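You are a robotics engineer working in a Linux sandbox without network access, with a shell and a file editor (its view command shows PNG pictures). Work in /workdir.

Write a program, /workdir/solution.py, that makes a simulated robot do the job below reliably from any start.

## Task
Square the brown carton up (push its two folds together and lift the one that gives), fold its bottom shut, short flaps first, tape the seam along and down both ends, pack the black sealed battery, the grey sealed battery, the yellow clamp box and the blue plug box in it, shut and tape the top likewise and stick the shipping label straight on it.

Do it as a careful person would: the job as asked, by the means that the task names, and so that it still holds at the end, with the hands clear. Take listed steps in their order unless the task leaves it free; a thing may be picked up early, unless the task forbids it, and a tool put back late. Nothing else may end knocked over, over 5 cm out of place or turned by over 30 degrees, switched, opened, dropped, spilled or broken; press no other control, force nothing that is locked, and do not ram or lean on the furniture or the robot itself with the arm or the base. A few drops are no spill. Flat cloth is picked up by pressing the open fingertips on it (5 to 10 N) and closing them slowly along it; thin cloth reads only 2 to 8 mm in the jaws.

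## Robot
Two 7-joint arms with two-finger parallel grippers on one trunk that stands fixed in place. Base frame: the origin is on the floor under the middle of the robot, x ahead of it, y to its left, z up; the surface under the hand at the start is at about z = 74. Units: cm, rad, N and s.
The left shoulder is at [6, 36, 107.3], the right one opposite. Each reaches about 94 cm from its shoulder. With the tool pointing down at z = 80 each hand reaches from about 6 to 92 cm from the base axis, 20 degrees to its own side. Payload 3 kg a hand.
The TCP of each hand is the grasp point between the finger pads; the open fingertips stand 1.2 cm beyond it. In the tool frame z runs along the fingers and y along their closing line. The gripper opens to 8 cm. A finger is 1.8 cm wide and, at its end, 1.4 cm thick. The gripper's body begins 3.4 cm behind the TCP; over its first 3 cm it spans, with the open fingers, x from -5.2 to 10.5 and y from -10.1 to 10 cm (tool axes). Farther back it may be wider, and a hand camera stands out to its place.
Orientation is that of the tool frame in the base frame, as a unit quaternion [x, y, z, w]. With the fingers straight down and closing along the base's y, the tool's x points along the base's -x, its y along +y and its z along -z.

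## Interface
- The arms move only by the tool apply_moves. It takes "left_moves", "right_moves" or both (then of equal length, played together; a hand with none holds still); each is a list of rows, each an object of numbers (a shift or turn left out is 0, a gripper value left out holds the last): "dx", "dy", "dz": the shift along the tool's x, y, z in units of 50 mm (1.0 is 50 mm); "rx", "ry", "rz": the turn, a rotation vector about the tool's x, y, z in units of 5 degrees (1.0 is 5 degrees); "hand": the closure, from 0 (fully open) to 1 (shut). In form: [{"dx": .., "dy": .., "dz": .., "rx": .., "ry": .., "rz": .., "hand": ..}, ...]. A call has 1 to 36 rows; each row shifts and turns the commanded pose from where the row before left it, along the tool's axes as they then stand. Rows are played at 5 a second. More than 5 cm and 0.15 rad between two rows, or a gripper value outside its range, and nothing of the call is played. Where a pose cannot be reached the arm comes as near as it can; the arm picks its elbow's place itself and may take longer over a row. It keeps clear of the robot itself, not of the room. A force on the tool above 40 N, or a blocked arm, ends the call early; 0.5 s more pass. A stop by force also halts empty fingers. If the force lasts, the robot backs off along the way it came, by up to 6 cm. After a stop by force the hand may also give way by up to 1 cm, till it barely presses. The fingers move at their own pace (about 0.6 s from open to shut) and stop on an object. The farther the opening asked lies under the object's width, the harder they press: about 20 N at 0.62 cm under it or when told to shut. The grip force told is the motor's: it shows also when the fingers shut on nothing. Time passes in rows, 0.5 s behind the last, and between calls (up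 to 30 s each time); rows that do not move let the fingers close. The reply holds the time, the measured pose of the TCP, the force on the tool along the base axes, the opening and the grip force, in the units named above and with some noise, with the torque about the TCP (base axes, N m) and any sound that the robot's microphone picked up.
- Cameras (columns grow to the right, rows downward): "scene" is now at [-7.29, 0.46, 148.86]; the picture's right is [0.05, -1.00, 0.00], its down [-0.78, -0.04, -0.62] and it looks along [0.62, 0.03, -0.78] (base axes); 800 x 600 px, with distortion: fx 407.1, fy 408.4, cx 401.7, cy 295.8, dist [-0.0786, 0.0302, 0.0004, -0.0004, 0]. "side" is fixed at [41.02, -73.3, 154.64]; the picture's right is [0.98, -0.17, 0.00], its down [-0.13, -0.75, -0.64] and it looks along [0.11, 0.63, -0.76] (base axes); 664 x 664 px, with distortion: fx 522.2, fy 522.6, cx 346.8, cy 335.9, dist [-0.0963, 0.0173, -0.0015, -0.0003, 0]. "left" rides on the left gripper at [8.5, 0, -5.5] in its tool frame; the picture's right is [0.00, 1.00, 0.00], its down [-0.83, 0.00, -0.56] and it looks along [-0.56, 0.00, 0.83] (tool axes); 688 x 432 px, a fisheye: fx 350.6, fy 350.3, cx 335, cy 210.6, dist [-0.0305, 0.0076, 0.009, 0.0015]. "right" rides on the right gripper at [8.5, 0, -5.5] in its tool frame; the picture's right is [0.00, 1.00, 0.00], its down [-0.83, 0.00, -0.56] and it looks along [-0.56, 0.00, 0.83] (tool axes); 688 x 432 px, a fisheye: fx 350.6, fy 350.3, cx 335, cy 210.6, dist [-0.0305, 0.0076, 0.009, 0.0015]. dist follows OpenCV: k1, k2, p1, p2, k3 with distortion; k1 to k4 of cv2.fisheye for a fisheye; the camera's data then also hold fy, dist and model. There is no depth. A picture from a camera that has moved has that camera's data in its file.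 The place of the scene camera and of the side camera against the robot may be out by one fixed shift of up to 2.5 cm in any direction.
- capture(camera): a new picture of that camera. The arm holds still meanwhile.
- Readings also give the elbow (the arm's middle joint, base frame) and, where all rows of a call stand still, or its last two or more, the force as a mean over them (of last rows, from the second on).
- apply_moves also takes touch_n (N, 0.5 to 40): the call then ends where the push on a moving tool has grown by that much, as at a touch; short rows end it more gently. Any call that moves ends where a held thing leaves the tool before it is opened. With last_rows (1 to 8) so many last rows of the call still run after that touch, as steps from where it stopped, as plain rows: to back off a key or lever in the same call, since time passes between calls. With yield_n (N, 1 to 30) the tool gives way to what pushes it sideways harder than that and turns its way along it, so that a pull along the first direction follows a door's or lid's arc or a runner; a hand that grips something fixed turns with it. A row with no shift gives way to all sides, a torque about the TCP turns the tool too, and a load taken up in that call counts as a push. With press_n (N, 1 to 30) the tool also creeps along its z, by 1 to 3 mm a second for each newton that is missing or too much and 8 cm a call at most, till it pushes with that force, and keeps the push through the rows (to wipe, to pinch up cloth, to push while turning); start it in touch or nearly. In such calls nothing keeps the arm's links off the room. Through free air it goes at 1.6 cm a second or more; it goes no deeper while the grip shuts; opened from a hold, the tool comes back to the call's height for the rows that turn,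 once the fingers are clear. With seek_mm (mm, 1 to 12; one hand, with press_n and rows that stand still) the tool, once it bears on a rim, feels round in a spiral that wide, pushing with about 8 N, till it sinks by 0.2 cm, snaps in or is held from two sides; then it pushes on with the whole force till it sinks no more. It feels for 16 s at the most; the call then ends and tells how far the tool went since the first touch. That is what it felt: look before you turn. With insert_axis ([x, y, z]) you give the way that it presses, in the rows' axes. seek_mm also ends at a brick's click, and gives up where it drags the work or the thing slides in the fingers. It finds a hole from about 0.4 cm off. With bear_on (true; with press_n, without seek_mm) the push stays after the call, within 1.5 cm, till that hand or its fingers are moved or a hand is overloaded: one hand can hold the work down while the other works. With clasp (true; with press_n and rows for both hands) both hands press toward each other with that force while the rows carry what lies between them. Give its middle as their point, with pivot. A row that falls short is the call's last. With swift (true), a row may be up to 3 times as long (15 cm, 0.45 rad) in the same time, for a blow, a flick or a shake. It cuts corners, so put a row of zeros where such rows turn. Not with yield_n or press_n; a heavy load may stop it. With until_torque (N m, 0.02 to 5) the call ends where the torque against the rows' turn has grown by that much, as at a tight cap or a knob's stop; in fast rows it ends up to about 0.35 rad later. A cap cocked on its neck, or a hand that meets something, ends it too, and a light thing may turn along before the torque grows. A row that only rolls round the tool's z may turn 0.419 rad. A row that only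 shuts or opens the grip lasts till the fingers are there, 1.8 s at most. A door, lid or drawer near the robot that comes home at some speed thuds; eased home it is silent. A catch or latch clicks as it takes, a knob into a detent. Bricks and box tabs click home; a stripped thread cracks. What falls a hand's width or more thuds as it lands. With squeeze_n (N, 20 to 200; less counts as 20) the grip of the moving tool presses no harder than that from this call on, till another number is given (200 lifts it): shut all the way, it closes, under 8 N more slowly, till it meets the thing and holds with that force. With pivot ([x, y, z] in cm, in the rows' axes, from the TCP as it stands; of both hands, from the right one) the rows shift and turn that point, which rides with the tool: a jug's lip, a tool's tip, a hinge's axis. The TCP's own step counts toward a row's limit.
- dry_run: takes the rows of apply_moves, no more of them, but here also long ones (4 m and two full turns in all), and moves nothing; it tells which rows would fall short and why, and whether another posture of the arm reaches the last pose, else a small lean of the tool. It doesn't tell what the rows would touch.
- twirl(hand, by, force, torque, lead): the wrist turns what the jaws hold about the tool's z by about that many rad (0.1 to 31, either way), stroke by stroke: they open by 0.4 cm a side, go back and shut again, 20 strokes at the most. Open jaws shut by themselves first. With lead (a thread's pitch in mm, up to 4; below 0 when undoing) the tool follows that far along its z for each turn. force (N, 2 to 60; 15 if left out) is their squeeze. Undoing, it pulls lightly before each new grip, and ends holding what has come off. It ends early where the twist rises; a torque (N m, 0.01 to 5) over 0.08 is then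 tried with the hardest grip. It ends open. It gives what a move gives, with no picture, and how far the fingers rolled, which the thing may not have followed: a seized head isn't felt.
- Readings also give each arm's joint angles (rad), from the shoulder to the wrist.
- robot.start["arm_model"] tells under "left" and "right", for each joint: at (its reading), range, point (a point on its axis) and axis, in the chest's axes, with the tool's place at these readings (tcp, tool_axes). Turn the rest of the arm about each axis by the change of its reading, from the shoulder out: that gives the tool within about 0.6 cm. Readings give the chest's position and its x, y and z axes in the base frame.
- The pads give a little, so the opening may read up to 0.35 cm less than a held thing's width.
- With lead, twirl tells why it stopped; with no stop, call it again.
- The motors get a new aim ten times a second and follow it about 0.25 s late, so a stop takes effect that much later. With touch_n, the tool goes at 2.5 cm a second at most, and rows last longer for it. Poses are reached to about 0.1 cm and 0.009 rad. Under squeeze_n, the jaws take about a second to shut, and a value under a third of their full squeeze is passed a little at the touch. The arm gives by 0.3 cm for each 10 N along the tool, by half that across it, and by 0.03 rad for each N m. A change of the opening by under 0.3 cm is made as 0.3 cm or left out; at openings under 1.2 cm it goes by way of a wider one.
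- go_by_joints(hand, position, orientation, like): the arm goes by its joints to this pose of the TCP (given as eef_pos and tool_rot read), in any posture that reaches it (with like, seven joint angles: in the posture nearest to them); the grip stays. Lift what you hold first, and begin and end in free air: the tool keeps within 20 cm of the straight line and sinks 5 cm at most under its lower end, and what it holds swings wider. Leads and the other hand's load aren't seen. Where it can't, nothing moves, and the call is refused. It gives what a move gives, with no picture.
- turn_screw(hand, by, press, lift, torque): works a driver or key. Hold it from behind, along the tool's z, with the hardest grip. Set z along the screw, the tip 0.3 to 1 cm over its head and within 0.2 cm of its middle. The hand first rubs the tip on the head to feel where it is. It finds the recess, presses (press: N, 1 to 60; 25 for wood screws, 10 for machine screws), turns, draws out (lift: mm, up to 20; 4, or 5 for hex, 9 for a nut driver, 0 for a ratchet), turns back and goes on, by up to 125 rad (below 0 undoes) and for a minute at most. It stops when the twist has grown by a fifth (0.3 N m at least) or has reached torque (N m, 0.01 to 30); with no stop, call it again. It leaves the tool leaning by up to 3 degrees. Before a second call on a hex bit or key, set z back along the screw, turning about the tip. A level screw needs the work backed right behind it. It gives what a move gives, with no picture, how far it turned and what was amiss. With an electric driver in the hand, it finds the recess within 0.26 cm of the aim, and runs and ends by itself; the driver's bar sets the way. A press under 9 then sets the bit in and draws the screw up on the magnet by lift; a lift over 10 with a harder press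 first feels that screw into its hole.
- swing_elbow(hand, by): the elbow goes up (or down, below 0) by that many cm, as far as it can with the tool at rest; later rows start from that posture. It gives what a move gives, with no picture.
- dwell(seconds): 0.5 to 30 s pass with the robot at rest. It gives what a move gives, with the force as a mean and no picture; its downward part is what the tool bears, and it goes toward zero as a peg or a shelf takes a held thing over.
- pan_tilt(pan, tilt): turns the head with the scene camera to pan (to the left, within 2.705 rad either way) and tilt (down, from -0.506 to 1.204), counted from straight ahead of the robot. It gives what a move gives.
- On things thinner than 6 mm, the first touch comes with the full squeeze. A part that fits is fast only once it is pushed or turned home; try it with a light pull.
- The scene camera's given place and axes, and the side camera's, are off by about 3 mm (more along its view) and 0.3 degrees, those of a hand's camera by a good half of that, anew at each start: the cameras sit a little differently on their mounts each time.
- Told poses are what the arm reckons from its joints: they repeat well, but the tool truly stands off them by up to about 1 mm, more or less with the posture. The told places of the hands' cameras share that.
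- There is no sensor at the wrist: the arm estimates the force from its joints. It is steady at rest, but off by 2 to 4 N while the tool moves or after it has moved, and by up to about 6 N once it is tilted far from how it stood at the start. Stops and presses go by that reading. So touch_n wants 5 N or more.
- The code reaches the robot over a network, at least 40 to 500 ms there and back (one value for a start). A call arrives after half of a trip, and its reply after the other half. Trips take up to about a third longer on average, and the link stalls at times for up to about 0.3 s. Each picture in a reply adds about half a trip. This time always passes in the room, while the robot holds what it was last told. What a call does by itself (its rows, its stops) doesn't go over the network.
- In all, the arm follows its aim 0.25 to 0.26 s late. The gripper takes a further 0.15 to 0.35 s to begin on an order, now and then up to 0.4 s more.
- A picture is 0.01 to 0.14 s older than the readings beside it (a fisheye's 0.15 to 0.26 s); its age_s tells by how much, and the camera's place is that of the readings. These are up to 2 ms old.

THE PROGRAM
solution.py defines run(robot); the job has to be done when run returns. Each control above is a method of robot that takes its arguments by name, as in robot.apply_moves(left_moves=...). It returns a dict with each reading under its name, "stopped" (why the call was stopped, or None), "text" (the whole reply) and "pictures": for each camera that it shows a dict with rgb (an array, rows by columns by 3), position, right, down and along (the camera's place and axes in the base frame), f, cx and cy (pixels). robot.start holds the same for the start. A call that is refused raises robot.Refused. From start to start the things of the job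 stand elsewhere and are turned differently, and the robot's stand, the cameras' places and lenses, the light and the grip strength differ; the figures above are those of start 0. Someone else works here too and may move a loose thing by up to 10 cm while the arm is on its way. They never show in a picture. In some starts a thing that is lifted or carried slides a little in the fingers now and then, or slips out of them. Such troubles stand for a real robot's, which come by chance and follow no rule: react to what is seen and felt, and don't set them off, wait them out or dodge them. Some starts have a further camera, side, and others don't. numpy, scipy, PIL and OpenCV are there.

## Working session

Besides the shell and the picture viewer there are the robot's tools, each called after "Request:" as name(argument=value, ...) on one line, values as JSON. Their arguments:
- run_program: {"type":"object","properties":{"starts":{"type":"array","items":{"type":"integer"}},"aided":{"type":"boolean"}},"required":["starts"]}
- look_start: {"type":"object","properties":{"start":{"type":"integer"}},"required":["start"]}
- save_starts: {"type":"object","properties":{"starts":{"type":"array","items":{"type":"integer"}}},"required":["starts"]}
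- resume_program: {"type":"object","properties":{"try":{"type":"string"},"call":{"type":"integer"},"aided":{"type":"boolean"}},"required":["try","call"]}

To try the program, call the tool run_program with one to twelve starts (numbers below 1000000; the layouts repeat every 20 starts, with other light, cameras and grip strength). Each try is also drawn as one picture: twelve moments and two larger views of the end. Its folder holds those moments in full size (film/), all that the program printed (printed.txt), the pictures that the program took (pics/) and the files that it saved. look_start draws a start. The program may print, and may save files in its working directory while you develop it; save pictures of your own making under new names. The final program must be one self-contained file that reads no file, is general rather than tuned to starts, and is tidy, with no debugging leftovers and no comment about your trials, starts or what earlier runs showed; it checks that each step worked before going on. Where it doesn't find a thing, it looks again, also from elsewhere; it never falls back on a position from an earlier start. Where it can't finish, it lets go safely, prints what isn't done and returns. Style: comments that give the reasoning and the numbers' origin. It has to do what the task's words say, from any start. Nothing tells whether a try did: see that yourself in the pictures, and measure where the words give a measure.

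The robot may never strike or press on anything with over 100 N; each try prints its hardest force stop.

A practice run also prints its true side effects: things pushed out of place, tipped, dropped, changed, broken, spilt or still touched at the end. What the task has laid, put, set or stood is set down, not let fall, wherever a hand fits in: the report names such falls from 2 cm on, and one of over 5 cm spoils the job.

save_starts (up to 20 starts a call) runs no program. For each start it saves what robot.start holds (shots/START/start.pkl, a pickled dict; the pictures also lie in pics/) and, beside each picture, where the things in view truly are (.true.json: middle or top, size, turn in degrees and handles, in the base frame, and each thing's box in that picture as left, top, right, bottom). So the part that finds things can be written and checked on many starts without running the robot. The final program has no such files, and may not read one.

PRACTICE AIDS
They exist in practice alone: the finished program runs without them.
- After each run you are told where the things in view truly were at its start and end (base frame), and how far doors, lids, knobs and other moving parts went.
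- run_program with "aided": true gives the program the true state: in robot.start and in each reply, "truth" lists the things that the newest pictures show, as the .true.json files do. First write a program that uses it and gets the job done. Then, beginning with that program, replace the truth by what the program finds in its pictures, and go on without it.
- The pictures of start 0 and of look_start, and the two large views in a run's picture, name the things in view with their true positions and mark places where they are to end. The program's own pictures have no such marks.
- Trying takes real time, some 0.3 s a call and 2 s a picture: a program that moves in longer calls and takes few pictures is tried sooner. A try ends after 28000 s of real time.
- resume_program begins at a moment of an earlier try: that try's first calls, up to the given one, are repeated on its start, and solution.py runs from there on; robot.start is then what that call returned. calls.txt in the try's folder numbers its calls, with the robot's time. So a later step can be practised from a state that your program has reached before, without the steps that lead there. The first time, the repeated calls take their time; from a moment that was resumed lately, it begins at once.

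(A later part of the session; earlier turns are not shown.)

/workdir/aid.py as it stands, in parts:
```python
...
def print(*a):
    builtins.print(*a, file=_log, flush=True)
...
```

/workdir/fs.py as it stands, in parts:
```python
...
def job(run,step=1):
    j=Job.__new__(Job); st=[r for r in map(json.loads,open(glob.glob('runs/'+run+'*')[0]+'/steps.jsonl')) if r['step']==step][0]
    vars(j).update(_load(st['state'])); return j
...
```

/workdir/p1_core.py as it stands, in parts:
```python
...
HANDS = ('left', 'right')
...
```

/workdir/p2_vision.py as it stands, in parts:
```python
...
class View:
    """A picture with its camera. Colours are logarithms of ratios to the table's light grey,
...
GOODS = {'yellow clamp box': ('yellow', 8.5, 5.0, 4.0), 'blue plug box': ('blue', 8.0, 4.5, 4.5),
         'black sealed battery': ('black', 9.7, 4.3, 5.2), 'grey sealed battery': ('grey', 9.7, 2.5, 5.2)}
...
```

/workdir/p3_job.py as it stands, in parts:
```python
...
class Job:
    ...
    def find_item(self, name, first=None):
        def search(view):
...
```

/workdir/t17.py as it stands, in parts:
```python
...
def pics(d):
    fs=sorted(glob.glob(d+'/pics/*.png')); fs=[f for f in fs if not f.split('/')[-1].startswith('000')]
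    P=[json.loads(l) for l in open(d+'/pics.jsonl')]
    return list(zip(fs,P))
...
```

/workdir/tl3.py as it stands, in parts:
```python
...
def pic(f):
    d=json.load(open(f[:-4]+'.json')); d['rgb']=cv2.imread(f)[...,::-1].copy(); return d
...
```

View /workdir/v/b.png

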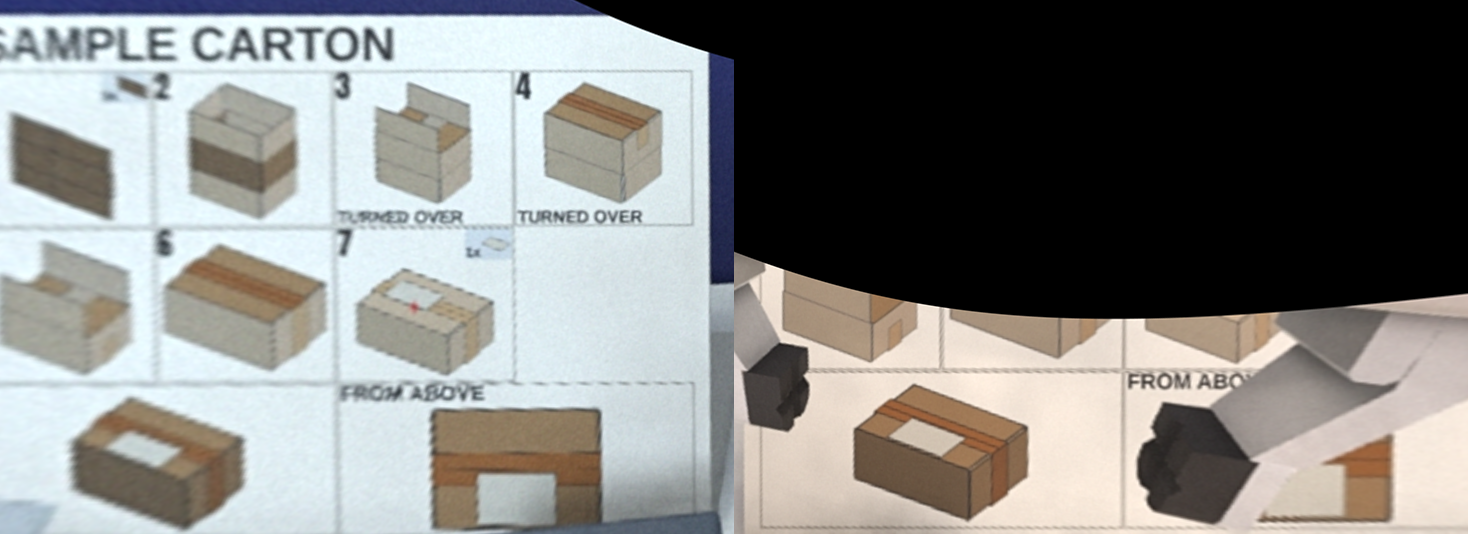

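```bash
cd /workdir && awk '/STEP 1/,/TROUBLE/' runs/130_start191/log.txt | cut -c1-170 | tail -42; echo ....; awk '/STEP 1/,/TROUBLE/' runs/130_start194/log.txt | cut -c1-200 | tail -14; grep -E "choose_station|see_flat" runs/130_start194/log.txt runs/130_start191/log.txt | cut -c1-200
```

```text
  32.3 carry:340 L[50.6,38.4,88.0] F[0,-2,0] g3.6   !! row 4 (left hand): the held thing left the tool
  33.9 still_hold:308 L[50.6,38.4,88.0] F[0,-3,0] g0.0 R[42.1,-42.0,110.0] F[1,-1,-1] g8.0   
  37.4 park:131 L[42.0,42.1,110.0] F[2,-2,-0] g8.0 R[42.0,-42.0,110.0] F[1,-1,0] g8.0  J[-0.1,-0.6,-0.0,2.6,-0.0,1.2,-0.9][-0.0,-0.6,-0.1,2.6,-0.1,1.2,-0.9]  
  37.4 look_aroun:148 PIC ['scene']
       > refine [ 52.8  37.4 -96.5] fit 1.00
       > refine [ 52.8  37.4 -96.4] fit 1.00
       > refine [ 52.8  37.4 -97. ] fit 1.00
       > find_item ('blue plug box', (52.8, 37.4, -96.5 deg), (8.0, 4.5, 4.5), None)
       > reaches (True, array([53., 37., 78.]), array([ 0.,  0., -1.]))
  40.6 pick:316 L[52.8,37.3,88.9] F[0,-1,1] g8.0  J[0.1,0.1,-0.1,2.5,0.0,0.6,-1.7]  
  40.6 still_ther:294 PIC ['left']
       > refine [ 52.7  37.2 -96.3] fit 1.00
       > refine [ 52.7  37.2 -96.3] fit 1.00
       > still_there (np.True_, 'blue plug box', (52.7, 37.2, -96.3 deg), (8.0, 4.5, 4.5), None)
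  42.4 pick:322 L[52.7,37.1,82.5] F[-0,-1,0] g6.9   
  44.9 pick:323 L[52.7,37.1,78.0] F[1,-1,0] g6.9   
  46.7 pick:324 L[52.7,37.1,78.0] F[1,-2,0] g4.4/19N R[42.0,-42.0,110.0] F[0,-1,-0] g8.0   
  48.1 pick:326 L[52.7,37.1,86.0] F[-1,-1,-1] g4.4/19N   
       > reaches (True, array([71., 41., 78.]), array([ 0.,  0., -1.]))
  50.8 carry:340 L[71.1,41.0,84.5] F[-0,-2,0] g4.4/19N   
  54.8 set_down:353 L[71.0,41.0,78.0] F[0,-2,0] g4.4/18N   
  56.0 set_down:356 L[71.0,41.0,78.0] F[-1,-2,1] g6.9 R[42.0,-42.0,110.0] F[3,1,1] g8.0   
  57.1 set_down:358 L[71.0,41.0,86.0] F[0,-2,-1] g6.9   
       > reaches (True, array([68., 30., 79.]), array([ 0.,  0., -1.]))
  59.5 pick:316 L[67.6,30.4,89.7] F[-0,-0,-1] g8.0  J[0.3,0.4,-0.2,2.0,0.1,0.8,-0.7]  
  59.5 still_ther:294 PIC ['left']
       > refine [ 67.3  30.2 -43.7] fit 0.91
       > refine [ 67.3  30.2 -43.7] fit 0.91
       > still_there (np.True_, 'black sealed battery', (67.3, 30.2, -43.7 deg), (9.7, 4.3, 5.2), None)
  61.4 pick:322 L[67.2,30.3,83.2] F[0,-1,-0] g6.7   
  63.8 pick:323 L[67.2,30.2,78.7] F[0,0,1] g6.7   
  65.5 pick:324 L[67.2,30.2,78.7] F[-1,-0,0] g4.3/25N R[42.0,-42.0,110.0] F[3,3,0] g8.0   
  67.1 pick:326 L[67.2,30.2,86.7] F[-1,-2,-4] g4.3/24N   
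       > reaches (True, array([73., 31., 79.]), array([ 0.,  0., -1.]))
  69.7 carry:340 L[73.0,31.0,85.1] F[0,-2,-6] g4.3/24N   
  73.7 set_down:353 L[73.0,31.0,78.7] F[1,-0,-4] g4.3/24N   
  75.0 set_down:356 L[73.0,31.0,78.7] F[0,-1,0] g6.7 R[42.0,-42.0,110.0] F[2,1,0] g8.0   
  76.0 set_down:358 L[73.0,31.0,86.7] F[0,-2,-1] g6.7   
TROUBLE Trouble('the grey sealed battery cannot be reached') ['lay_out_flat:486', 'clear_way:458', 'pick:315', 'choose_grip:290']
=== STEP 10 taking the hands away
1274.2 park:131 L[41.9,42.0,110.1] F[1,-4,-0] g8.0 R[42.0,-42.1,110.1] F[1,0,-1] g8.0  J[-0.0,-0.6,-0.1,2.6,-0.1,1.2,-0.9][-0.7,-0.7,0.5,2.6,0.3,1.2,-1.2]  
1276.0 park:133 L[41.9,42.0,110.1] F[0,-2,-0] g8.0 R[42.0,-42.0,110.0] F[1,1,2] g8.0  J[-0.0,-0.6,-0.1,2.6,-0.1,1.2,-0.9][-0.1,-0.6,-0.1,2.6,-0.1,1.2,-0.9]  
....
  93.6 drag:478 L[32.9,36.4,76.0] F[-1,-2,14] g8.0 R[43.9,11.8,76.5] F[1,-0,6] g8.0   
  94.8 drag:479 L[33.0,36.6,78.7] F[1,2,1] g8.0 R[43.7,11.7,79.2] F[-1,-1,1] g8.0   
  96.2 watch:141 L[33.0,36.6,79.3] F[-1,2,3] g8.0 R[43.8,11.7,83.3] F[-1,1,1] g8.0  J[-0.6,0.1,0.3,3.0,-0.8,0.0,-0.1][0.9,0.5,0.0,2.0,-0.0,0.6,-0.4]   left hand ourow 1 (row 1: joint 4 at its end (1 i
  96.2 watch:143 PIC ['left']
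  96.2 watch:143 PIC ['right']
       > refine [ 36.3  25.8 -37.5] fit 0.83
       > refine [ 36.3  25.8 -37.5] fit 0.83
       > see_flat ((36.3, 25.8, -37.5 deg), None)
       > choose_station ((48.0, 7.0, 0.0 deg), (48.0, 15.0, -90.0 deg))
  98.4 drag:474 L[33.0,36.6,79.3] F[-2,2,3] g8.0 R[43.7,11.7,86.5] F[-2,-1,1] g8.0  J[-0.6,0.1,0.3,3.0,-0.8,0.0,-0.1][0.9,0.5,0.0,2.0,-0.0,0.7,-0.5]   left hand ourow 1 (row 1: joint 4 at its end (1 i
TROUBLE Trouble('a pose is out of reach') ['drag:474', 'travel:-576', 'go:1338', 'go:-590']
=== STEP 10 taking the hands away
1018.1 park:131 L[42.1,42.0,110.2] F[-2,2,2] g8.0 R[42.0,-42.0,110.1] F[-2,-2,-0] g8.0  J[0.0,-0.6,-0.2,2.6,-0.1,1.2,-0.9][-0.4,-0.6,0.2,2.6,0.1,1.2,-1.1]  
1019.6 park:133 L[42.1,42.0,110.1] F[-1,4,0] g8.0 R[42.0,-42.0,110.0] F[-2,-0,2] g8.0  J[0.0,-0.6,-0.2,2.6,-0.1,1.2,-0.9][-0.1,-0.6,-0.1,2.6,-0.1,1.2,-0.9]  
runs/130_start194/log.txt:       > see_flat ((42.0, 1.3, 12.0 deg), None)
runs/130_start194/log.txt:       > choose_station ((48.0, 7.0, 0.0 deg), (48.0, 15.0, -90.0 deg))
runs/130_start194/log.txt:       > see_flat ((42.1, 1.1, 12.4 deg), None)
runs/130_start194/log.txt:       > choose_station ((48.0, 7.0, 0.0 deg), (48.0, 15.0, -90.0 deg))
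runs/130_start194/log.txt:       > see_flat ((36.3, 25.8, -37.5 deg), None)
runs/130_start194/log.txt:       > choose_station ((48.0, 7.0, 0.0 deg), (48.0, 15.0, -90.0 deg))
runs/130_start194/log.txt:       > see_flat ((36.0, 25.7, -37.5 deg), None)
runs/130_start194/log.txt:       > choose_station ((48.0, 7.0, 0.0 deg), (48.0, 15.0, -90.0 deg))
runs/130_start194/log.txt:       > see_flat ((48.0, 15.0, -89.5 deg), None)
runs/130_start194/log.txt:       > choose_station ((48.0, 7.0, 0.0 deg), (48.0, 15.0, -90.0 deg))
runs/130_start191/log.txt:       > see_flat ((43.8, 6.6, -92.6 deg), None)
runs/130_start191/log.txt:       > choose_station ((52.0, 7.0, 0.0 deg), (52.0, 18.0, -90.0 deg))
runs/130_start191/log.txt:       > see_flat ((43.8, 6.6, -92.6 deg), None)
runs/130_start191/log.txt:       > choose_station ((52.0, 7.0, 0.0 deg), (52.0, 18.0, -90.0 deg))
runs/130_start191/log.txt:       > see_flat ((43.8, 6.6, -92.7 deg), None)
runs/130_start191/log.txt:       > choose_station ((52.0, 7.0, 0.0 deg), (52.0, 18.0, -90.0 deg))
runs/130_start191/log.txt:       > see_flat ((51.7, 18.1, -90.9 deg), None)
runs/130_start191/log.txt:       > choose_station ((52.0, 7.0, 0.0 deg), (52.0, 18.0, -90.0 deg))
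```

```bash
cd /workdir && sed -n 480,505p p3_job.py; sed -n '/^def rolled/,$p' p1_core.py | head -220
```

```text
        self.flat = route[-1]

    def lay_out_flat(self):
        for _ in range(7):
            self.choose_station()
            route = self.drag_route()
            if not self.clear_way(route):
                if self.opened < 15 and self.flat.apart(self.start) < 1.5 and abs(wrap(self.flat.yaw + 90)) < 3:
                    return
                self.drag(route)                            # which also flattens a carton that is half open
            if self.opened < 15:
                self.see_flat()
            else:
                self.see_lying()
        raise Trouble('the flat carton could not be moved into place')

    # -------------------------------------------------------------------------- squaring

    def push_folds(self):
        """The left fingers stop the lower fold, the right ones push the upper one and lift it.

        Folded card springs back by about 42 degrees if it has been held a while, and by far more
        if not, so the walls are held at 135 degrees before they are let go at 90.
        """
        flat, arms = self.flat, self.arms

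def rolled(hand, deg):
    """Fingers down, and the camera turned outward from the robot's side by `deg`.

    The last joint allows about -90 to 190.
    """
    return frame(-Z, heading(180 - SIDE[hand] * deg))


def swing_and_roll(hand, axes):
    """Splits an orientation into its slant (a rotation vector) and its outward roll."""
    about = np.cross(-Z, axes[:, 2])
    swing = about / (np.linalg.norm(about) + 1e-9) * math.acos(np.clip(-axes[2, 2], -1, 1))
    x = Rotation.from_rotvec(-swing).apply(axes[:, 0].copy())
    return swing, 60 + wrap(SIDE[hand] * (180 - bearing(x)) - 60)


def way_over(hand, start, goal, height):
    """Up to that height over the table, across and down; the wrist rolls the way it can."""
    up, over = (V(p[0], p[1], max(p[2], TABLE + height)) for p in (start[0], goal[0]))
    (swing, roll), (swing_to, roll_to) = (swing_and_roll(hand, pose[1]) for pose in (start, goal))
    halfway = Rotation.from_rotvec((swing + swing_to) / 2).as_matrix() @ rolled(hand, (roll + roll_to) / 2)
    return [(up, start[1]), ((up + over) / 2, halfway), (over, goal[1]), goal]


class Place:
    """A frame that stands on the table; calling it turns a pose in that frame into a base pose.

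    With side -1 its points are mirrored in y, as those of a thing that lies on its other side;
    side 0 marks one that stands on edge.
    """

    def __init__(self, x, y, yaw, side=1):
        self.x, self.y, self.yaw, self.side = x, y, yaw, side
        self.origin, self.axes = V(x, y, TABLE), rot(Z, yaw) * (1, side, 1)

    def __call__(self, point, axes, part=V(0, 0, 0)):
        return put(self.point(point), rot(Z, self.yaw) @ axes, part)

    def point(self, local):
        return self.origin + np.asarray(local, float) @ self.axes.T

    def local(self, point):
        return (np.asarray(point, float) - self.origin) @ self.axes

    def apart(self, other):
        return math.hypot(self.x - other.x, self.y - other.y)

    def __repr__(self):
        return '(%.1f, %.1f, %.1f deg)' % (self.x, self.y, self.yaw)


# ------------------------------------------------------------------------------ moving

class Arms:
    """Turns poses into the relative rows of apply_moves, and keeps the newest readings."""

    def __init__(self, robot):
        self.robot = robot
        self.now = dict(robot.start)
        self.aim = {hand: self.pose(hand) for hand in HANDS}
        self.heard = ''

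    def pose(self, hand):
        return (V(*self.now[hand + '_eef_pos']),
                Rotation.from_quat(self.now[hand + '_tool_rot']).as_matrix())

    def force(self, hand):
        return V(*self.now[hand + '_force'])

    def torque(self, hand):
        return V(*self.now[hand + '_wrist_torque'])

    def gap(self, hand):
        return self.now[hand + '_finger_gap']

    def take(self, reply):
        self.now.update(reply)
        self.heard += ' ' + str(reply.get('heard') or '')
        return reply

    def listen(self):
        """What the microphone has picked up since this was last asked."""
        heard, self.heard = self.heard, ''
        return heard

    def settle(self, *hands):
        """After a stop or a press the robot goes on from where the hand is, not from its aim.

        A turn of under 1.5 degrees is only the wrist's give, and the robot's own aim has none.
        """
        for hand in hands:
            (position, axes), aimed = self.pose(hand), self.aim[hand][1]
            self.aim[hand] = position, aimed if angle_between(axes, aimed) < 1.5 else axes

    @staticmethod
    def rows(start, path):
        (p, axes), rows = start, []
        for q, turned, gap in path:
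            shift = axes.T @ (q - p) / 5.0
            turn = np.degrees(Rotation.from_matrix(axes.T @ turned).as_rotvec()) / 5.0
            row = dict(zip(('dx', 'dy', 'dz', 'rx', 'ry', 'rz'), map(float, [*shift, *turn])))
            if gap is not None:
                row['hand'] = float(np.clip(1 - gap / OPEN, 0, 1))
            rows.append(row)
            p, axes = q, turned
        return rows

    def paths(self, ways, step, turn, gap):
        """Cuts the ways into rows of at most `step` cm and `turn` degrees, the hands in time."""
        last = {hand: self.aim[hand] for hand in ways}
        paths = {hand: [] for hand in ways}
        for k in range(max(map(len, ways.values()))):
            goals = {hand: way[min(k, len(way) - 1)] for hand, way in ways.items()}
            count = max(max(1, math.ceil(np.linalg.norm(goal[0] - last[hand][0]) / step),
                            math.ceil(angle_between(goal[1], last[hand][1]) / turn))
                        for hand, goal in goals.items())
            for hand, goal in goals.items():
                p, axes = last[hand]
                about = Rotation.from_matrix(axes.T @ goal[1]).as_rotvec()
                for part in np.arange(1, count + 1) / count:
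                    paths[hand].append((p + (goal[0] - p) * part,
                                        axes @ Rotation.from_rotvec(about * part).as_matrix(),
                                        goal[2] if len(goal) > 2 else gap))
                last[hand] = goal[:2]
        return paths

    def go(self, left=None, right=None, step=4.5, turn=8.0, gap=None, may_stop=False, **options):
        """Moves one hand or both through poses (each may carry an opening as a third entry).

        Returns whether it stopped early, if that is allowed or asked for with touch_n.
        """
        ways = {hand: way if isinstance(way, list) else [way]
                for hand, way in zip(HANDS, (left, right)) if way is not None}
        paths, feeling = self.paths(ways, step, turn, gap), 'touch_n' in options
        done, jolts = 0, 0 if may_stop or feeling or step > 2 else 2
        while done < max(map(len, paths.values())):
            parts = {hand: path[done:done + 36] for hand, path in paths.items()}
            moves = {hand + '_moves': self.rows(self.aim[hand], part) for hand, part in parts.items()}
            reply = self.take(self.robot.apply_moves(**moves, **options))
            stopped = reply.get('stopped') or ''
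            short = ''.join(str(value) for key, value in reply.items() if 'out of reach' in key)
            # A call that feels its way also ends at a row that falls short.
            row = re.search(r'row (\d+)', stopped or short * feeling)
            played = int(row[1]) if row else 36
            self.aim.update({hand: part[:played][-1][:2] for hand, part in parts.items()})
            on_track = all(map(self.near_aim, ways))
            if stopped or short or 'press_n' in options:
                self.settle(*ways)
            if 'limit' in stopped and on_track and jolts:
                # A force that didn't last long enough to make the robot back off was only a jolt.
                done, jolts = done + played - 1, jolts - 1
            elif stopped or short and not on_track:
                if may_stop or stopped and feeling:
                    return True
                raise Trouble(stopped or 'a pose is out of reach')
            else:
                done += played
        return False

    def near_aim(self, hand):
        """The robot keeps a wide margin round itself; a fingertip's width less serves as well."""
        (position, axes), aim = self.pose(hand), self.aim[hand]
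        return np.linalg.norm(position - aim[0]) < 1.4 and angle_between(axes, aim[1]) < 5

    def one(self, hand, way, **options):
        return self.go(**{hand: way}, **options)

    def travel(self, height, gap=None, may_stop=False, **goals):
        self.go(**{hand: way_over(hand, self.aim[hand], goal, height) for hand, goal in goals.items()},
                gap=gap, may_stop=may_stop)
        self.settle(*goals)

    def unwind(self, hand, pose):
        """Takes the pose with the elbow up: long moves leave the joints wound toward their stops."""
        like = V(0, -0.6, 0, 2.55, 0, 1.2, -0.8)
        if np.abs(V(*self.now[hand + '_joint angles']) - like).max() > 0.25:
            self.take(self.robot.go_by_joints(hand=hand, position=pose[0].tolist(), like=like.tolist(),
                                              orientation=Rotation.from_matrix(pose[1]).as_quat().tolist()))
            self.aim[hand] = pose
            self.settle(hand)

    def reaches(self, hand, way):
        rows = self.rows(self.aim[hand], [(*pose, None) for pose in way])
        return not any('fall short' in key for key in self.robot.dry_run(**{hand + '_moves': rows}))

    def jaws(self, gap, *hands, **options):
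        self.take(self.robot.apply_moves(**{hand + '_moves': [dict(hand=float(1 - gap / OPEN))]
                                            for hand in hands}, **options))

    def bear(self, hand, newtons, rows=5, along=None):
        """Presses along the fingers, or along the given direction, and keeps the push while the other hand works."""
        way = {} if along is None else {'insert_axis': (self.aim[hand][1].T @ along).tolist()}
        self.one(hand, [self.aim[hand]] * rows, press_n=newtons, bear_on=True, **way)

    def wait(self, seconds):
        self.take(self.robot.dwell(seconds=seconds))
```

```bash
cd /workdir && grep -E "find_item|find_gun" runs/130_start191/log.txt | head -6 | cut -c1-170; grep -E "find_item|find_gun" runs/133_start211/log.txt | head -6 | cut -c1-170; ls runs/130_start191/pics | head -12; sed -n '/^def see_item/,/^def see_label/p' p2_vision.py | head -90
```

```text
       > find_gun ((39.6, -36.2, 35.2 deg), 1, None)
       > find_item ('yellow clamp box', (67.0, 14.9, -16.2 deg), (8.5, 5.0, 4.0), None)
       > find_item ('blue plug box', (42.5, 37.7, -98.1 deg), (8.0, 4.5, 4.5), None)
       > find_item ('black sealed battery', (67.6, 30.4, -42.4 deg), (9.7, 4.3, 5.2), None)
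       > find_item ('grey sealed battery', (87.2, 16.4, 4.9 deg), (9.7, 2.5, 5.2), None)
       > find_item ('blue plug box', (52.8, 37.4, -96.5 deg), (8.0, 4.5, 4.5), None)
       > find_gun ((39.2, -35.7, 35.2 deg), 1, '[39.5, -35.6, 76.9] 35.0 t0')
       > find_item ('yellow clamp box', (66.3, 15.2, -16.9 deg), (8.5, 5.0, 4.0), '[66.5, 14.9, 76.0] -17.0 t0')
       > find_item ('blue plug box', (42.0, 37.8, -98.3 deg), (8.0, 4.5, 4.5), '[42.3, 37.5, 76.2] 81.0 t0')
       > find_item ('black sealed battery', (66.9, 30.6, -43.9 deg), (9.7, 4.3, 5.2), '[67.1, 30.3, 76.9] 137.0 t0')
       > find_item ('grey sealed battery', (50.4, 24.0, 16.7 deg), (9.7, 2.5, 5.2), '[50.6, 23.6, 76.9] -164.0 t0')
000_left.json
000_left.png
000_right.json
000_right.png
000_scene.json
000_scene.png
000_side.json
000_side.png
006_scene.json
006_scene.png
008_left.json
008_left.png
def see_item(views, name, starts):
    """Tries the three faces it may lie on; the one it is meant to stand on wins a near tie."""
    kind, long, wide, high = GOODS[name]
    best, best_fit = None, 0.0
    for size, doubt in (((long, wide, high), 0), ((long, high, wide), 0.08), ((max(wide, high), min(wide, high), long), 0.12)):
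        place, fit = match(views, kind, item_faces(size), starts)
        if fit - doubt > best_fit:
            best, best_fit = Item(name, place, size), fit - doubt
        if best_fit > 0.9:
            break
    return best, best_fit


def search_item(view, name, within):
    found = [see_item([view], name, [(*spot, yaw) for yaw in (0, 60, 120)])
             for spot in spots(view, GOODS[name][0], 2.5, 1.5, within, 3)]
    return max(found + [(None, 0.0)], key=lambda pair: pair[1])


def search_flat(view, within):
    """The flat carton, turned the way its dark slots tell."""
    middle = FLAT.mean((0, 1))
    spot = spots(view, 'brown', 0.9, 7, within, 1)
    if not spot:
        return None, 0.0
    place, fit = match([view], 'brown', FLAT - middle * X, [(*spot[0], yaw) for yaw in (0, 60, 120)], (3, 3, 16))
    ways = [Place(*(place.origin - middle[0] * heading(yaw))[:2], wrap(yaw)) for yaw in (place.yaw, place.yaw + 180)]

    def slot_depth(way):
        lines = [[(SLOT + du, v, 1.3) for v in (-12, -10, -8, -6, 6, 8, 10, 12)] for du in np.arange(-2, 2.1, 0.2)]
        light = sample(view.light, view.project(way.point(lines))).mean(1)
        return np.median(light) - light.min()

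    return max(ways, key=slot_depth), fit


def see_gun_at(view, near):
    """The round hub fits whichever way the gun is turned, so the fit counts only as far as the handle shows.

    With the plate on top, a third of the outline is the plate's and not quite where the shape has it.
    """
    place, fit = match([view], 'red', GUN[near.side] * (1, near.side, 1), [(near.x, near.y, near.yaw)])
    fit *= 1 if near.side > 0 else 1.5
    place = Place(place.x, place.y, place.yaw, near.side)
    return place, fit * np.nan_to_num(view.share('red', place.point([(x, -1.83, 4) for x in np.arange(-14.5, -5, 0.5)])))


def search_gun(view, within):
    """Tries each way of resting where its tape, its hub or its handle may show. On edge, its place is its roll's."""
    def worth(rest, numbers):
        def placed(faces):
            return Place(*numbers).point((faces - ROLL_MIDDLE) @ rest[1].T + rest[2] * Z)

        from_hub = Place(*numbers).local(view.eye) @ rest[1][:, 2] > 0
        hub, plate = placed(HUB_FACE - 5.2 * Z * (not from_hub)), [] if from_hub else [placed(PLATE)]
        return (overlap([view], 'tape', placed(ROLL), [hub, *plate]) / 2       # its gloss makes the tape the worse witness
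                + overlap([view], 'red', np.concatenate([placed(HANDLE), hub]), plate))

    starts = [(*(spot + ahead * heading(yaw)[:2]), yaw) for kind, ahead in (('tape', 0), ('red', 0), ('red', 12.5))
              for spot in spots(view, kind, 5, 2, within, 2) for yaw in range(-180, 180, 15)]
    if not starts:
        return None, 0.0
    found = [(*climb(lambda p: worth(rest, p), start, (2, 2, 12), 2), rest)
             for rest in RESTS for start in sorted(starts, key=lambda start: worth(rest, start))[-3:]]
    (x, y, yaw), area, (side, _, _) = max(found, key=lambda one: one[1])
    if side:
        return see_gun_at(view, Place(*(V(x, y) - Place(0, 0, yaw, side).point(HUB)[:2]), wrap(yaw), side))
    return Place(x, y, yaw, 0), area / 65               # about that much shows from any side


def see_label(views, starts):
```

```bash
cd /workdir && sed -n 1,20p runs/130_start191/log.txt | cut -c1-150 | grep -v "park\|watch"; awk '/find_gun/,/grey sealed/' runs/130_start191/log.txt | head -40 | cut -c1-100 | tail -14; python3 -c "
import cv2
i=cv2.imread('runs/130_start191/pics/006_scene.png'); cv2.imwrite('v/a.png',cv2.resize(i[100:400,180:620],None,fx=2.2,fy=2.2,interpolation=cv2.INTER_CUBIC))"; sed -n '/^class View/,/^def on_table/p' p2_vision.py | head -120
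```

```text
=== STEP 0 finding the things
   1.2 survey:241 L[43.3,28.2,104.0] F[0,0,0] g8.0 R[63.4,-4.8,105.3] F[0,0,0] g8.0   
   6.8 survey:243 PIC ['scene']
       > refine [45.3 -2.2 87.4] fit 0.75
       > refine [ 43.8   6.6 -92.6] fit 0.78
       > refine [ 43.8   6.6 -92.6] fit 0.78
       > see_flat ((43.8, 6.6, -92.6 deg), None)
       > refine [-2.   0.3  0.3] fit 0.71
       > refine [ 39.6 -36.2  35.2] fit 0.82
       > refine [ 39.6 -36.2  35.2] fit 0.82
       > find_gun ((39.6, -36.2, 35.2 deg), 1, None)
       > refine [76.8 -4.7  0.9] fit 0.70
       > refine [ 67.   14.9 -16.2] fit 1.00
       > refine [ 67.   14.9 -16.2] fit 1.00
       > refine [30.8 64.3 93.1] fit 0.30
       > refine [32.1 65.5 92.2] fit 0.29
       > refine [ 30.9  61.7 108.9] fit 0.14
       > refine [30.9 63.7 93.1] fit 0.30
       > refine [32.1 64.9 92.3] fit 0.30
       > refine [30.8 62.7 95.9] fit 0.17
       > refine [ 74.6 -18.3  58.6] fit 0.24
       > refine [ 76.7 -17.3  46. ] fit 0.31
       > refine [ 75.9 -14.5   5.9] fit 0.29
  18.9 look_aroun:154 L[51.7,30.0,112.3] F[1,-2,0] g8.0  J[-0.0,-0.1,0.2,2.0,0.0,1.5,0.1]  
  18.9 look_aroun:155 PIC ['left']
       > refine [87.7 16.6  7. ] fit 0.58
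       > refine [89.4 16.3 -0.8] fit 0.31
       > refine [86.  16.8 20.9] fit 0.41
class View:
    """A picture with its camera. Colours are logarithms of ratios to the table's light grey,
    which takes out the camera's exposure and colour cast."""

    def __init__(self, data, shift=V(0, 0, 0), hand=None):
        self.eye = V(*data['position']) + shift
        self.axes = np.array([data['right'], data['down'], data['along']], float)
        self.focal = V(data['f'], data.get('fy', data['f']))
        self.middle = V(data['cx'], data['cy'])
        self.fisheye = data.get('model') == 'fisheye'
        self.dist = V(*data.get('dist', [0] * 5))
        rgb = cv2.GaussianBlur(np.asarray(data['rgb'], np.float32), (0, 0), 0.8)
        self.size = rgb.shape[1::-1]
        grid = np.dstack(np.meshgrid(np.arange(1.5, self.size[0], 4), np.arange(1.5, self.size[1], 4)))
        rays = self.rays(grid).reshape(*grid.shape[:2], 3)
        seen = self.past_fingers(rays, *hand) if hand else np.ones(grid.shape[:2], bool)
        seen &= sample(rgb, grid).max(2) > 6            # a fisheye's corners are black
        self.seen = cv2.resize(seen.astype(np.float32), self.size)
        log = np.log(rgb + 4)                           # the 4 keeps dark pixels from running wild
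        log -= self.table_colour(sample(log, grid), rays, seen)
        self.rgb = np.exp(log)
        self.light = log.mean(2)
        self.red, self.yellow = log[..., 0] - log[..., 1], log[..., 1] - log[..., 2]
        self.maps = {}

    def project(self, points):
        c = (np.asarray(points, float) - self.eye) @ self.axes.T
        k = self.dist
        if self.fisheye:
            r = np.hypot(c[..., 0], c[..., 1]) + 1e-9
            t = np.minimum(np.arctan2(r, c[..., 2]), 1.5)
            xy = c[..., :2] * (t * (1 + k[0] * t**2 + k[1] * t**4 + k[2] * t**6 + k[3] * t**8) / r)[..., None]
        else:
            x, y = np.moveaxis(np.clip(c[..., :2] / np.maximum(c[..., 2:], 1e-3), -1.6, 1.6), -1, 0)
            r2 = x * x + y * y
            gain = 1 + k[0] * r2 + k[1] * r2**2 + k[4] * r2**3
            xy = np.stack([x * gain + 2 * k[2] * x * y + k[3] * (r2 + 2 * x * x),
                           y * gain + k[2] * (r2 + 2 * y * y) + 2 * k[3] * x * y], -1)
        return xy * self.focal + self.middle

    def rays(self, uv):
        lens = np.array([[self.focal[0], 0, self.middle[0]], [0, self.focal[1], self.middle[1]], [0, 0, 1]])
        undo = cv2.fisheye.undistortPoints if self.fisheye else cv2.undistortPoints
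        flat = undo(np.asarray(uv, float).reshape(-1, 1, 2), lens, self.dist).reshape(-1, 2)
        return np.c_[flat, np.ones(len(flat))] @ self.axes

    @staticmethod
    def past_fingers(rays, axes, gap):
        """Which rays miss the hand's own fingers, whose near faces lie at x = 0.9 (1.3 with a margin)."""
        d = rays @ axes
        far = (1.3 - CAMERA_AT[0]) / np.minimum(d[..., 0], -1e-6)
        y, z = far * d[..., 1], CAMERA_AT[2] + far * d[..., 2]
        return (z > 1.7) | ((z > -1.8) & (np.abs(y) < 0.75 * (gap / 2 - 0.5)))

    def table_colour(self, log, rays, seen):
        """The colour of the lighter half of the nearly grey pixels where the table should be."""
        spot = self.eye + rays * ((TABLE - self.eye[2]) / np.minimum(rays[..., 2:], -1e-6))
        grey = seen & (np.abs(np.diff(log, axis=2) + 0.04).max(2) < 0.14)
        there = grey & (np.abs(spot[..., 0] - 65) < 30) & (np.abs(spot[..., 1]) < 52)
        pixels = log[there if there.sum() > 200 else grey if grey.sum() > 50 else seen]
        return np.median(pixels[pixels.mean(1) >= np.median(pixels.mean(1))], axis=0)

    def darkness(self):
        """How much darker than the table each pixel is, soft shadows left out.

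        Things end at sharp edges and shadows fade slowly (under 1.2 % a pixel), so the picture is
        summed up again from its steep slopes alone: Poisson's equation, solved by a cosine transform.
        """
        steep = ramp(np.hypot(*np.gradient(cv2.GaussianBlur(self.light, (0, 0), 1.2))), 0.008, 0.016)
        sources = waves = 0
        for axis, count in enumerate(steep.shape):
            slope = np.diff(self.light, axis=axis) * np.maximum(np.delete(steep, 0, axis), np.delete(steep, -1, axis))
            sources = sources + np.diff(slope, axis=axis, prepend=0, append=0)
            waves = waves + np.expand_dims(2 * np.cos(np.pi * np.arange(count) / count) - 2, 1 - axis)
        waves[0, 0] = np.inf                            # the mean is free
        flat = fft.idctn(fft.dctn(sources) / waves).astype(np.float32)
        small, light, red, yellow = (cv2.resize(m, None, fx=0.125, fy=0.125, interpolation=cv2.INTER_AREA)
                                     for m in (flat, self.light, self.red, self.yellow))
        bare = (np.abs(red) < 0.05) & (np.abs(yellow) < 0.04) & (light > -0.6) & (light < 0.2)
        for _ in range(3):
            weight = bare.astype(np.float32) + 1e-4
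            level = cv2.GaussianBlur(np.where(bare, small, small - light) * weight, (0, 0), 4) / cv2.GaussianBlur(weight, (0, 0), 4)
            bare &= small > level - 0.08
        return cv2.resize(level, self.size) - flat

    def colour(self, kind):
        """Two maps from 0 to 1: how much a pixel is of that colour, and one that drops at its edge.

        Against the table (red over green, green over blue) card reads (0.2, 0.3), tape
        (0.4, 0.6), the yellow box (0.2, 1.0), the blue one (-0.4, -0.6) and the gun (0.7, 0);
        in brightness the grey battery reads -0.3 to -0.8 and the black one -0.8 to -1.5.
        """
        if kind not in self.maps:
            red, yellow = self.red, self.yellow
            warm, off_brown = 0.55 * red + 0.83 * yellow, np.abs(0.83 * red - 0.55 * yellow)
            grey = np.maximum(ramp(np.hypot(red, yellow + 0.06), 0.26, 0.16), ramp(red - np.abs(yellow), 0.2, 0.4))
            edge = None
            if kind == 'brown':
                area = ramp(warm, 0.10, 0.26) * ramp(off_brown, 0.30, 0.18)
            elif kind == 'tape':
                area = ramp(red, 0.24, 0.34) * ramp(np.abs(yellow - red - 0.32), 0.38, 0.23)
            elif kind == 'yellow':
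                area = ramp(yellow - red, 0.25, 0.55)
            elif kind == 'blue':
                area = ramp(-red - yellow, 0.2, 0.5)
            elif kind == 'red':
                area = ramp(red - np.abs(yellow), 0.15, 0.42)
            elif kind == 'cream':
                area = ramp(yellow, 0.0, 0.035) * ramp(self.light, -1.3, -0.9)
            elif kind == 'white':
                area = ramp(self.light, -0.9, -0.2) * ramp(np.abs(warm), 0.28, 0.12)
            else:
                dark = self.darkness()
                if kind == 'black':
                    area, edge = grey * ramp(dark, 0.55, 0.85), grey * ramp(dark, 0, 0.75)
                else:
                    area, edge = grey * ramp(dark, 0.10, 0.24) * ramp(dark, 1.2, 0.9), grey * ramp(dark, 0, 0.4)
            self.maps[kind] = area.astype(np.float32), (area if edge is None else edge).astype(np.float32)
        return self.maps[kind]
```

View /workdir/v/a.png

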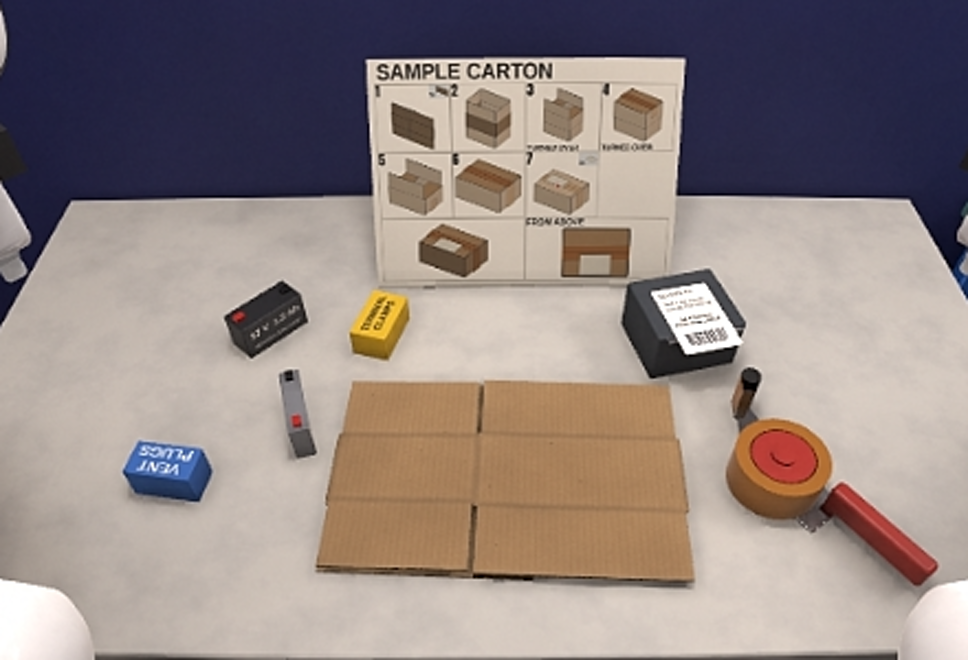

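```bash
cd /workdir && sed -n '/^def spots/,/^def [a-z_]*(.*/p' p2_vision.py; sed -n '/^def hidden_by/,/^def [a-z_]*(.*/p' p2_vision.py;  sed -n '/^def on_table/,/^def [a-z_]*(.*/p' p2_vision.py; sed -n '/^def match/,/^def [a-z_]*(.*/p' p2_vision.py; cat fs.py | head -30; ls shots | wc -l; ls *.py | tr '\n' ' '
```

```text
def spots(view, kind, height, blur, within, count):
    """The places where the colour is densest, taken to lie at that height over the table."""
    dense = cv2.GaussianBlur(plan_of(view, view.colour(kind)[0]) * within, (0, 0), 2 * blur)
    found = []
    while len(found) < count and dense.max() > 0.2:
        spot = PLAN[np.unravel_index(dense.argmax(), dense.shape)]
        found.append(spot + (view.eye[:2] - spot) * height / (view.eye[2] - TABLE))
        dense[np.linalg.norm(PLAN - spot, axis=2) < 4 * blur] = 0
    return found


# ------------------------------------------------------------------------------ the things

# Colour, length, width and height of the goods.
GOODS = {'yellow clamp box': ('yellow', 8.5, 5.0, 4.0), 'blue plug box': ('blue', 8.0, 4.5, 4.5),
         'black sealed battery': ('black', 9.7, 4.3, 5.2), 'grey sealed battery': ('grey', 9.7, 2.5, 5.2)}
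TERMINALS = 0.6                     # they stand out of a battery's top by this much

# The carton: half its length and width to the middle of the board, the board and a flap's width.
LONG, SHORT, BOARD, FLAP = 12.17, 8.68, 0.35, 8.6
# The height of the short flaps' creases when it stands on its open top flaps, and on its shut bottom.
ON_FLAPS, ON_BOTTOM = 18.3, 9.95
# Flat or as a tube its frame lies in the middle of the long wall that is on the table, with x
# toward the fold that has to be lifted. The upper layer's slots lie one short wall from the other fold.
FLAT = block((-11.9, -13.7, 0), (29.1, 13.7, 0.9))
SLOT = 2 * SHORT - LONG

# The red parts of the lying tape gun: the handle and the roll's hub. On its other side a plate hides some of both.
HUB = V(3.62, 1.02, 5.55)
HANDLE, HUB_FACE = block((-15.2, -2.8, 1.4), (-2.3, -0.85, 4.4)), disc(HUB, 3.75)
GUN = {1: np.concatenate([HANDLE, HUB_FACE]),
       -1: np.concatenate([np.minimum(HANDLE, (-4, 9, 9)), np.maximum(HUB_FACE[1:], (-9, 1.9, 0))])}
# That plate, and the roll of tape with the stretch that runs from it to the roller.
PLATE = np.array([[(-4.2, 1.9, 0), (6.8, 1.9, 0), (15.4, -6, 0), (-4.2, -3.6, 0)]])
ROLL_MIDDLE = HUB - 2.6 * Z
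ROLL = np.concatenate([disc(ROLL_MIDDLE + 2.4 * Z, 5), disc(ROLL_MIDDLE - 2.4 * Z, 5), [face(V(7.3, 4.4, 0.55), V(7.9, -8.5, 0), 4.8 * Z)],
                       [face(ROLL_MIDDLE + 5 * heading(a) - 2.4 * Z, 2.59 * heading(a + 105), 4.8 * Z) for a in range(0, 360, 30)]])
# How a fallen gun can rest: its side (0 on edge, with the plate toward -y), its turn, and the height of its roll's middle.
# On edge it stands on the roll and the handle's end, on the roll and the head, or on the handle's end and the head.
RESTS = ((1, np.eye(3), 2.95), (-1, rot(X, 180), 2.85), (0, rot(Y, -20) @ rot(X, -90), 5), (0, rot(Y, 40) @ rot(X, -90), 5),
         (0, rot(Y, 186) @ rot(X, -90), 6.1))
# The label lies on its feeder, x pointing away from its free end.
LABEL_HIGH = 7.5
LABEL = np.array([face(V(-5.7, -3.8, 0), 11.4 * X, 7.6 * Y)])
# The face of the instruction card leans back from its foot.
LEAFLET = np.array([face(V(0, -21, 0), 42 * Y, V(15.7, 0, 26.5))])
FEEDER = block((-3.0, -5.9, 0), (8.3, 5.9, LABEL_HIGH))


def tube(numbers):
def hidden_by(view, faces, margin):
    """The cells of the plan that this shape hides from the view."""
    points = faces.reshape(-1, 3)
    shadow = view.eye + (points - view.eye) * ((TABLE - view.eye[2]) / (points[:, 2:] - view.eye[2]))
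    return footprint(shadow, margin)


def footprint(points, margin=0.0):
def on_table(edges, margin=0.0):
    front, back, right, left = edges
    return ((PLAN[..., 0] > front + margin) & (PLAN[..., 0] < back - margin)
            & (PLAN[..., 1] > right + margin) & (PLAN[..., 1] < left - margin))


def hidden_by(view, faces, margin):
def match(views, kind, faces, starts, steps=(1.6, 1.6, 16)):
    """The best place of a rigid shape near these starts, and how well it fits there (0 to 1)."""
    shape, inner = standing(faces), faces.mean((0, 1)) + 0.7 * (faces - faces.mean((0, 1)))

    def fitted(start):
        numbers, support = refine(views, kind, shape, start, (2, 2, 15))
        filled = [view.share(kind, Place(*numbers).point([inner, (inner + inner.mean(1, keepdims=True)) / 2]))
                  for view in views]
        filled = [value for value in filled if not math.isnan(value)]
        return Place(*numbers), support * min(1.0, np.mean(filled) / 0.7) if filled else 0.0

    rough = max((climb(lambda p: overlap(views, kind, shape(p)), start, steps, 2) for start in starts),
                key=lambda found: found[1])[0]
    # A shadow beside a grey thing can draw the area's fit away from a single start that was right.
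    return max(map(fitted, [rough, *starts] if len(starts) == 1 else [rough]), key=lambda found: found[1])


# A plan of the table in cells of 0.5 cm: rows along x, columns along y.
PLAN_X, PLAN_Y = np.arange(10, 125, 0.5), np.arange(-100, 100, 0.5)
PLAN = np.dstack(np.meshgrid(PLAN_X, PLAN_Y, indexing='ij'))


def plan_of(view, image):
import json,sys,glob
src=open('p1_core.py').read()+open('p2_vision.py').read()+open('p3_job.py').read(); exec(src)
d=open('dbg.py').read(); exec(d[d.index('def _dump'):d.index('def _tr')])
def job(run,step=1):
    j=Job.__new__(Job); st=[r for r in map(json.loads,open(glob.glob('runs/'+run+'*')[0]+'/steps.jsonl')) if r['step']==step][0]
    vars(j).update(_load(st['state'])); return j
def plan(j,busy=None,spots=()):
    im=np.zeros(PLAN.shape[:2]+(3,),np.uint8); im[on_table(j.edges)]=200
    if busy is not None: im[busy]=(im[busy]*.6+(0,40,80)).astype(np.uint8)
    for t in j.fixtures(): im[footprint(corners([t]))]=(0,0,255)
    for t in j.goods(): im[footprint(corners([t]))]=(255,0,0)
    im[footprint(j.flat.point(FLAT))]=(60,110,160)
    for s in spots: im[int((s.x-10)*2),int((s.y+100)*2)]=(0,160,0)
    return cv2.resize(im[::-1,::-1][30:,40:-40],None,fx=2,fy=2,interpolation=cv2.INTER_NEAREST)
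if __name__=='__main__':
    ims=[]
    for s in (0,1,2,3,4,6):
        j=job('064_start%d'%s); j.choose_station(); r=j.drag_route(); b=j.kept_free(r)
        print(s,np.round(j.edges),j.flat,j.station,j.start)
        ims.append(plan(j,b,j.free_spots('blue plug box',b)))
    cv2.imwrite('v/a.png',np.vstack([np.hstack(ims[k:k+2]) for k in (0,2,4)]))
25
aid.py base.py cam.py camlib.py col.py cv.py dbg.py e.py e1.py e10.py e11.py e12.py e13.py e14.py e2.py e3.py e4.py e5.py e6.py e7.py e8.py e9.py ed.py fs.py fs2.py g1.py g2.py k1.py k2.py k3.py k4.py k5.py kin.py ld.py mont.py p1_core.py p2_vision.py p3_job.py rv.py solution.py sv.py t1.py t10.py t11.py t12.py t13.py t14.py t15.py t16.py t17.py t18.py t19.py t2.py t20.py t21.py t22.py t23.py t24.py t25.py t26.py t3.py t30.py t30_way.py t31.py t32.py t33.py t34.py t35.py t36.py t37.py t38.py t4.py t5.py t6.py t7.py t8.py t9.py tl.py tl2.py tl3.py tl5.py ts.py vt.py x1.py x2.py x3.py x4.py x5.py x6.py x7.py 
```

```bash
cd /workdir && cat > t39.py <<'E'
exec(open('tl3.py').read().split("for pre in")[0])
from multiprocessing import Pool
import re
cv2.setNumThreads(1)
TR={}
for d in sorted(glob.glob('runs/1[23][0-9]_*')):
    if not os.path.exists(d+'/pics.jsonl'): continue
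    for l in open(d+'/pics.jsonl'):
        p=json.loads(l)
        if p['at'].startswith('survey') and p['truth']:
            for t in p['truth']:
                if t['name'] in GOODS: TR.setdefault((int(d.split('start')[1])%20,t['name']),t['centre'])
def one(d):
    P=[json.loads(l) for l in open(d+'/pics.jsonl')]
    if not P or not P[0]['at'].startswith('survey'): return
    F=sorted(glob.glob(d+'/pics/*.png'),key=lambda f:int(os.path.basename(f).split('_')[0]))[-len(P):]
    try: j=job(d[5:])
    except Exception: return
    view=View(pic(F[0]),j.shift); out=[]
    j.items={}; j.free=HANDS
    res={}
    def find(name,search,first,least):
        res[name]=search(first); return res[name][0]
    j.find=find
    for name in GOODS:
        j.find_item(name,view); it,fit=res[name]
        if it is None: del j.items[name]
        t=TR.get((int(d.split('start')[1])%20,name))
        err=99 if it is None else -1 if t is None else math.hypot(it.place.x-t[0],it.place.y-t[1])
        if err>1.5 or err<0 or fit<0.6 or it.size!=GOODS[name][1:]: out.append('%s fit %.2f err %.1f %s %s'%(name[:5],fit,err,it and it.place,it and it.size))
    return d[5:],out
ds=[d for d in sorted(glob.glob('runs/1[23][0-9]_*')) if os.path.exists(d+'/pics.jsonl')]
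with Pool(os.cpu_count()) as p: R=[r for r in p.map(one,ds) if r]
print(len(R),'pictures')
for d,o in R:
    if o: print(d,o)
E
nproc; time OMP_NUM_THREADS=1 python3 t39.py
```

```text
2
56 pictures
123_start149 ['grey  fit 0.17 err 39.1 (34.1, 68.9, 4.1 deg) (9.7, 5.2, 2.5)']
129_start161 ['grey  fit 0.72 err 0.7 (38.2, 39.8, 80.3 deg) (9.7, 5.2, 2.5)']
129_start166 ['yello fit 0.92 err 0.5 (70.6, 16.9, -65.0 deg) (8.5, 4.0, 5.0)']
129_start172 ['grey  fit 0.74 err 0.8 (39.5, 28.1, 80.4 deg) (9.7, 5.2, 2.5)']
130_start189 ['grey  fit 0.35 err 41.5 (28.5, 66.6, 95.6 deg) (9.7, 2.5, 5.2)']
130_start191 ['grey  fit 0.31 err 48.3 (75.3, -17.9, 63.9 deg) (9.7, 2.5, 5.2)']
133_start206 ['yello fit 0.92 err 0.7 (70.3, 17.5, 113.7 deg) (8.5, 4.0, 5.0)']
real	0m19.708s
user	0m35.451s
sys	0m0.519s
```

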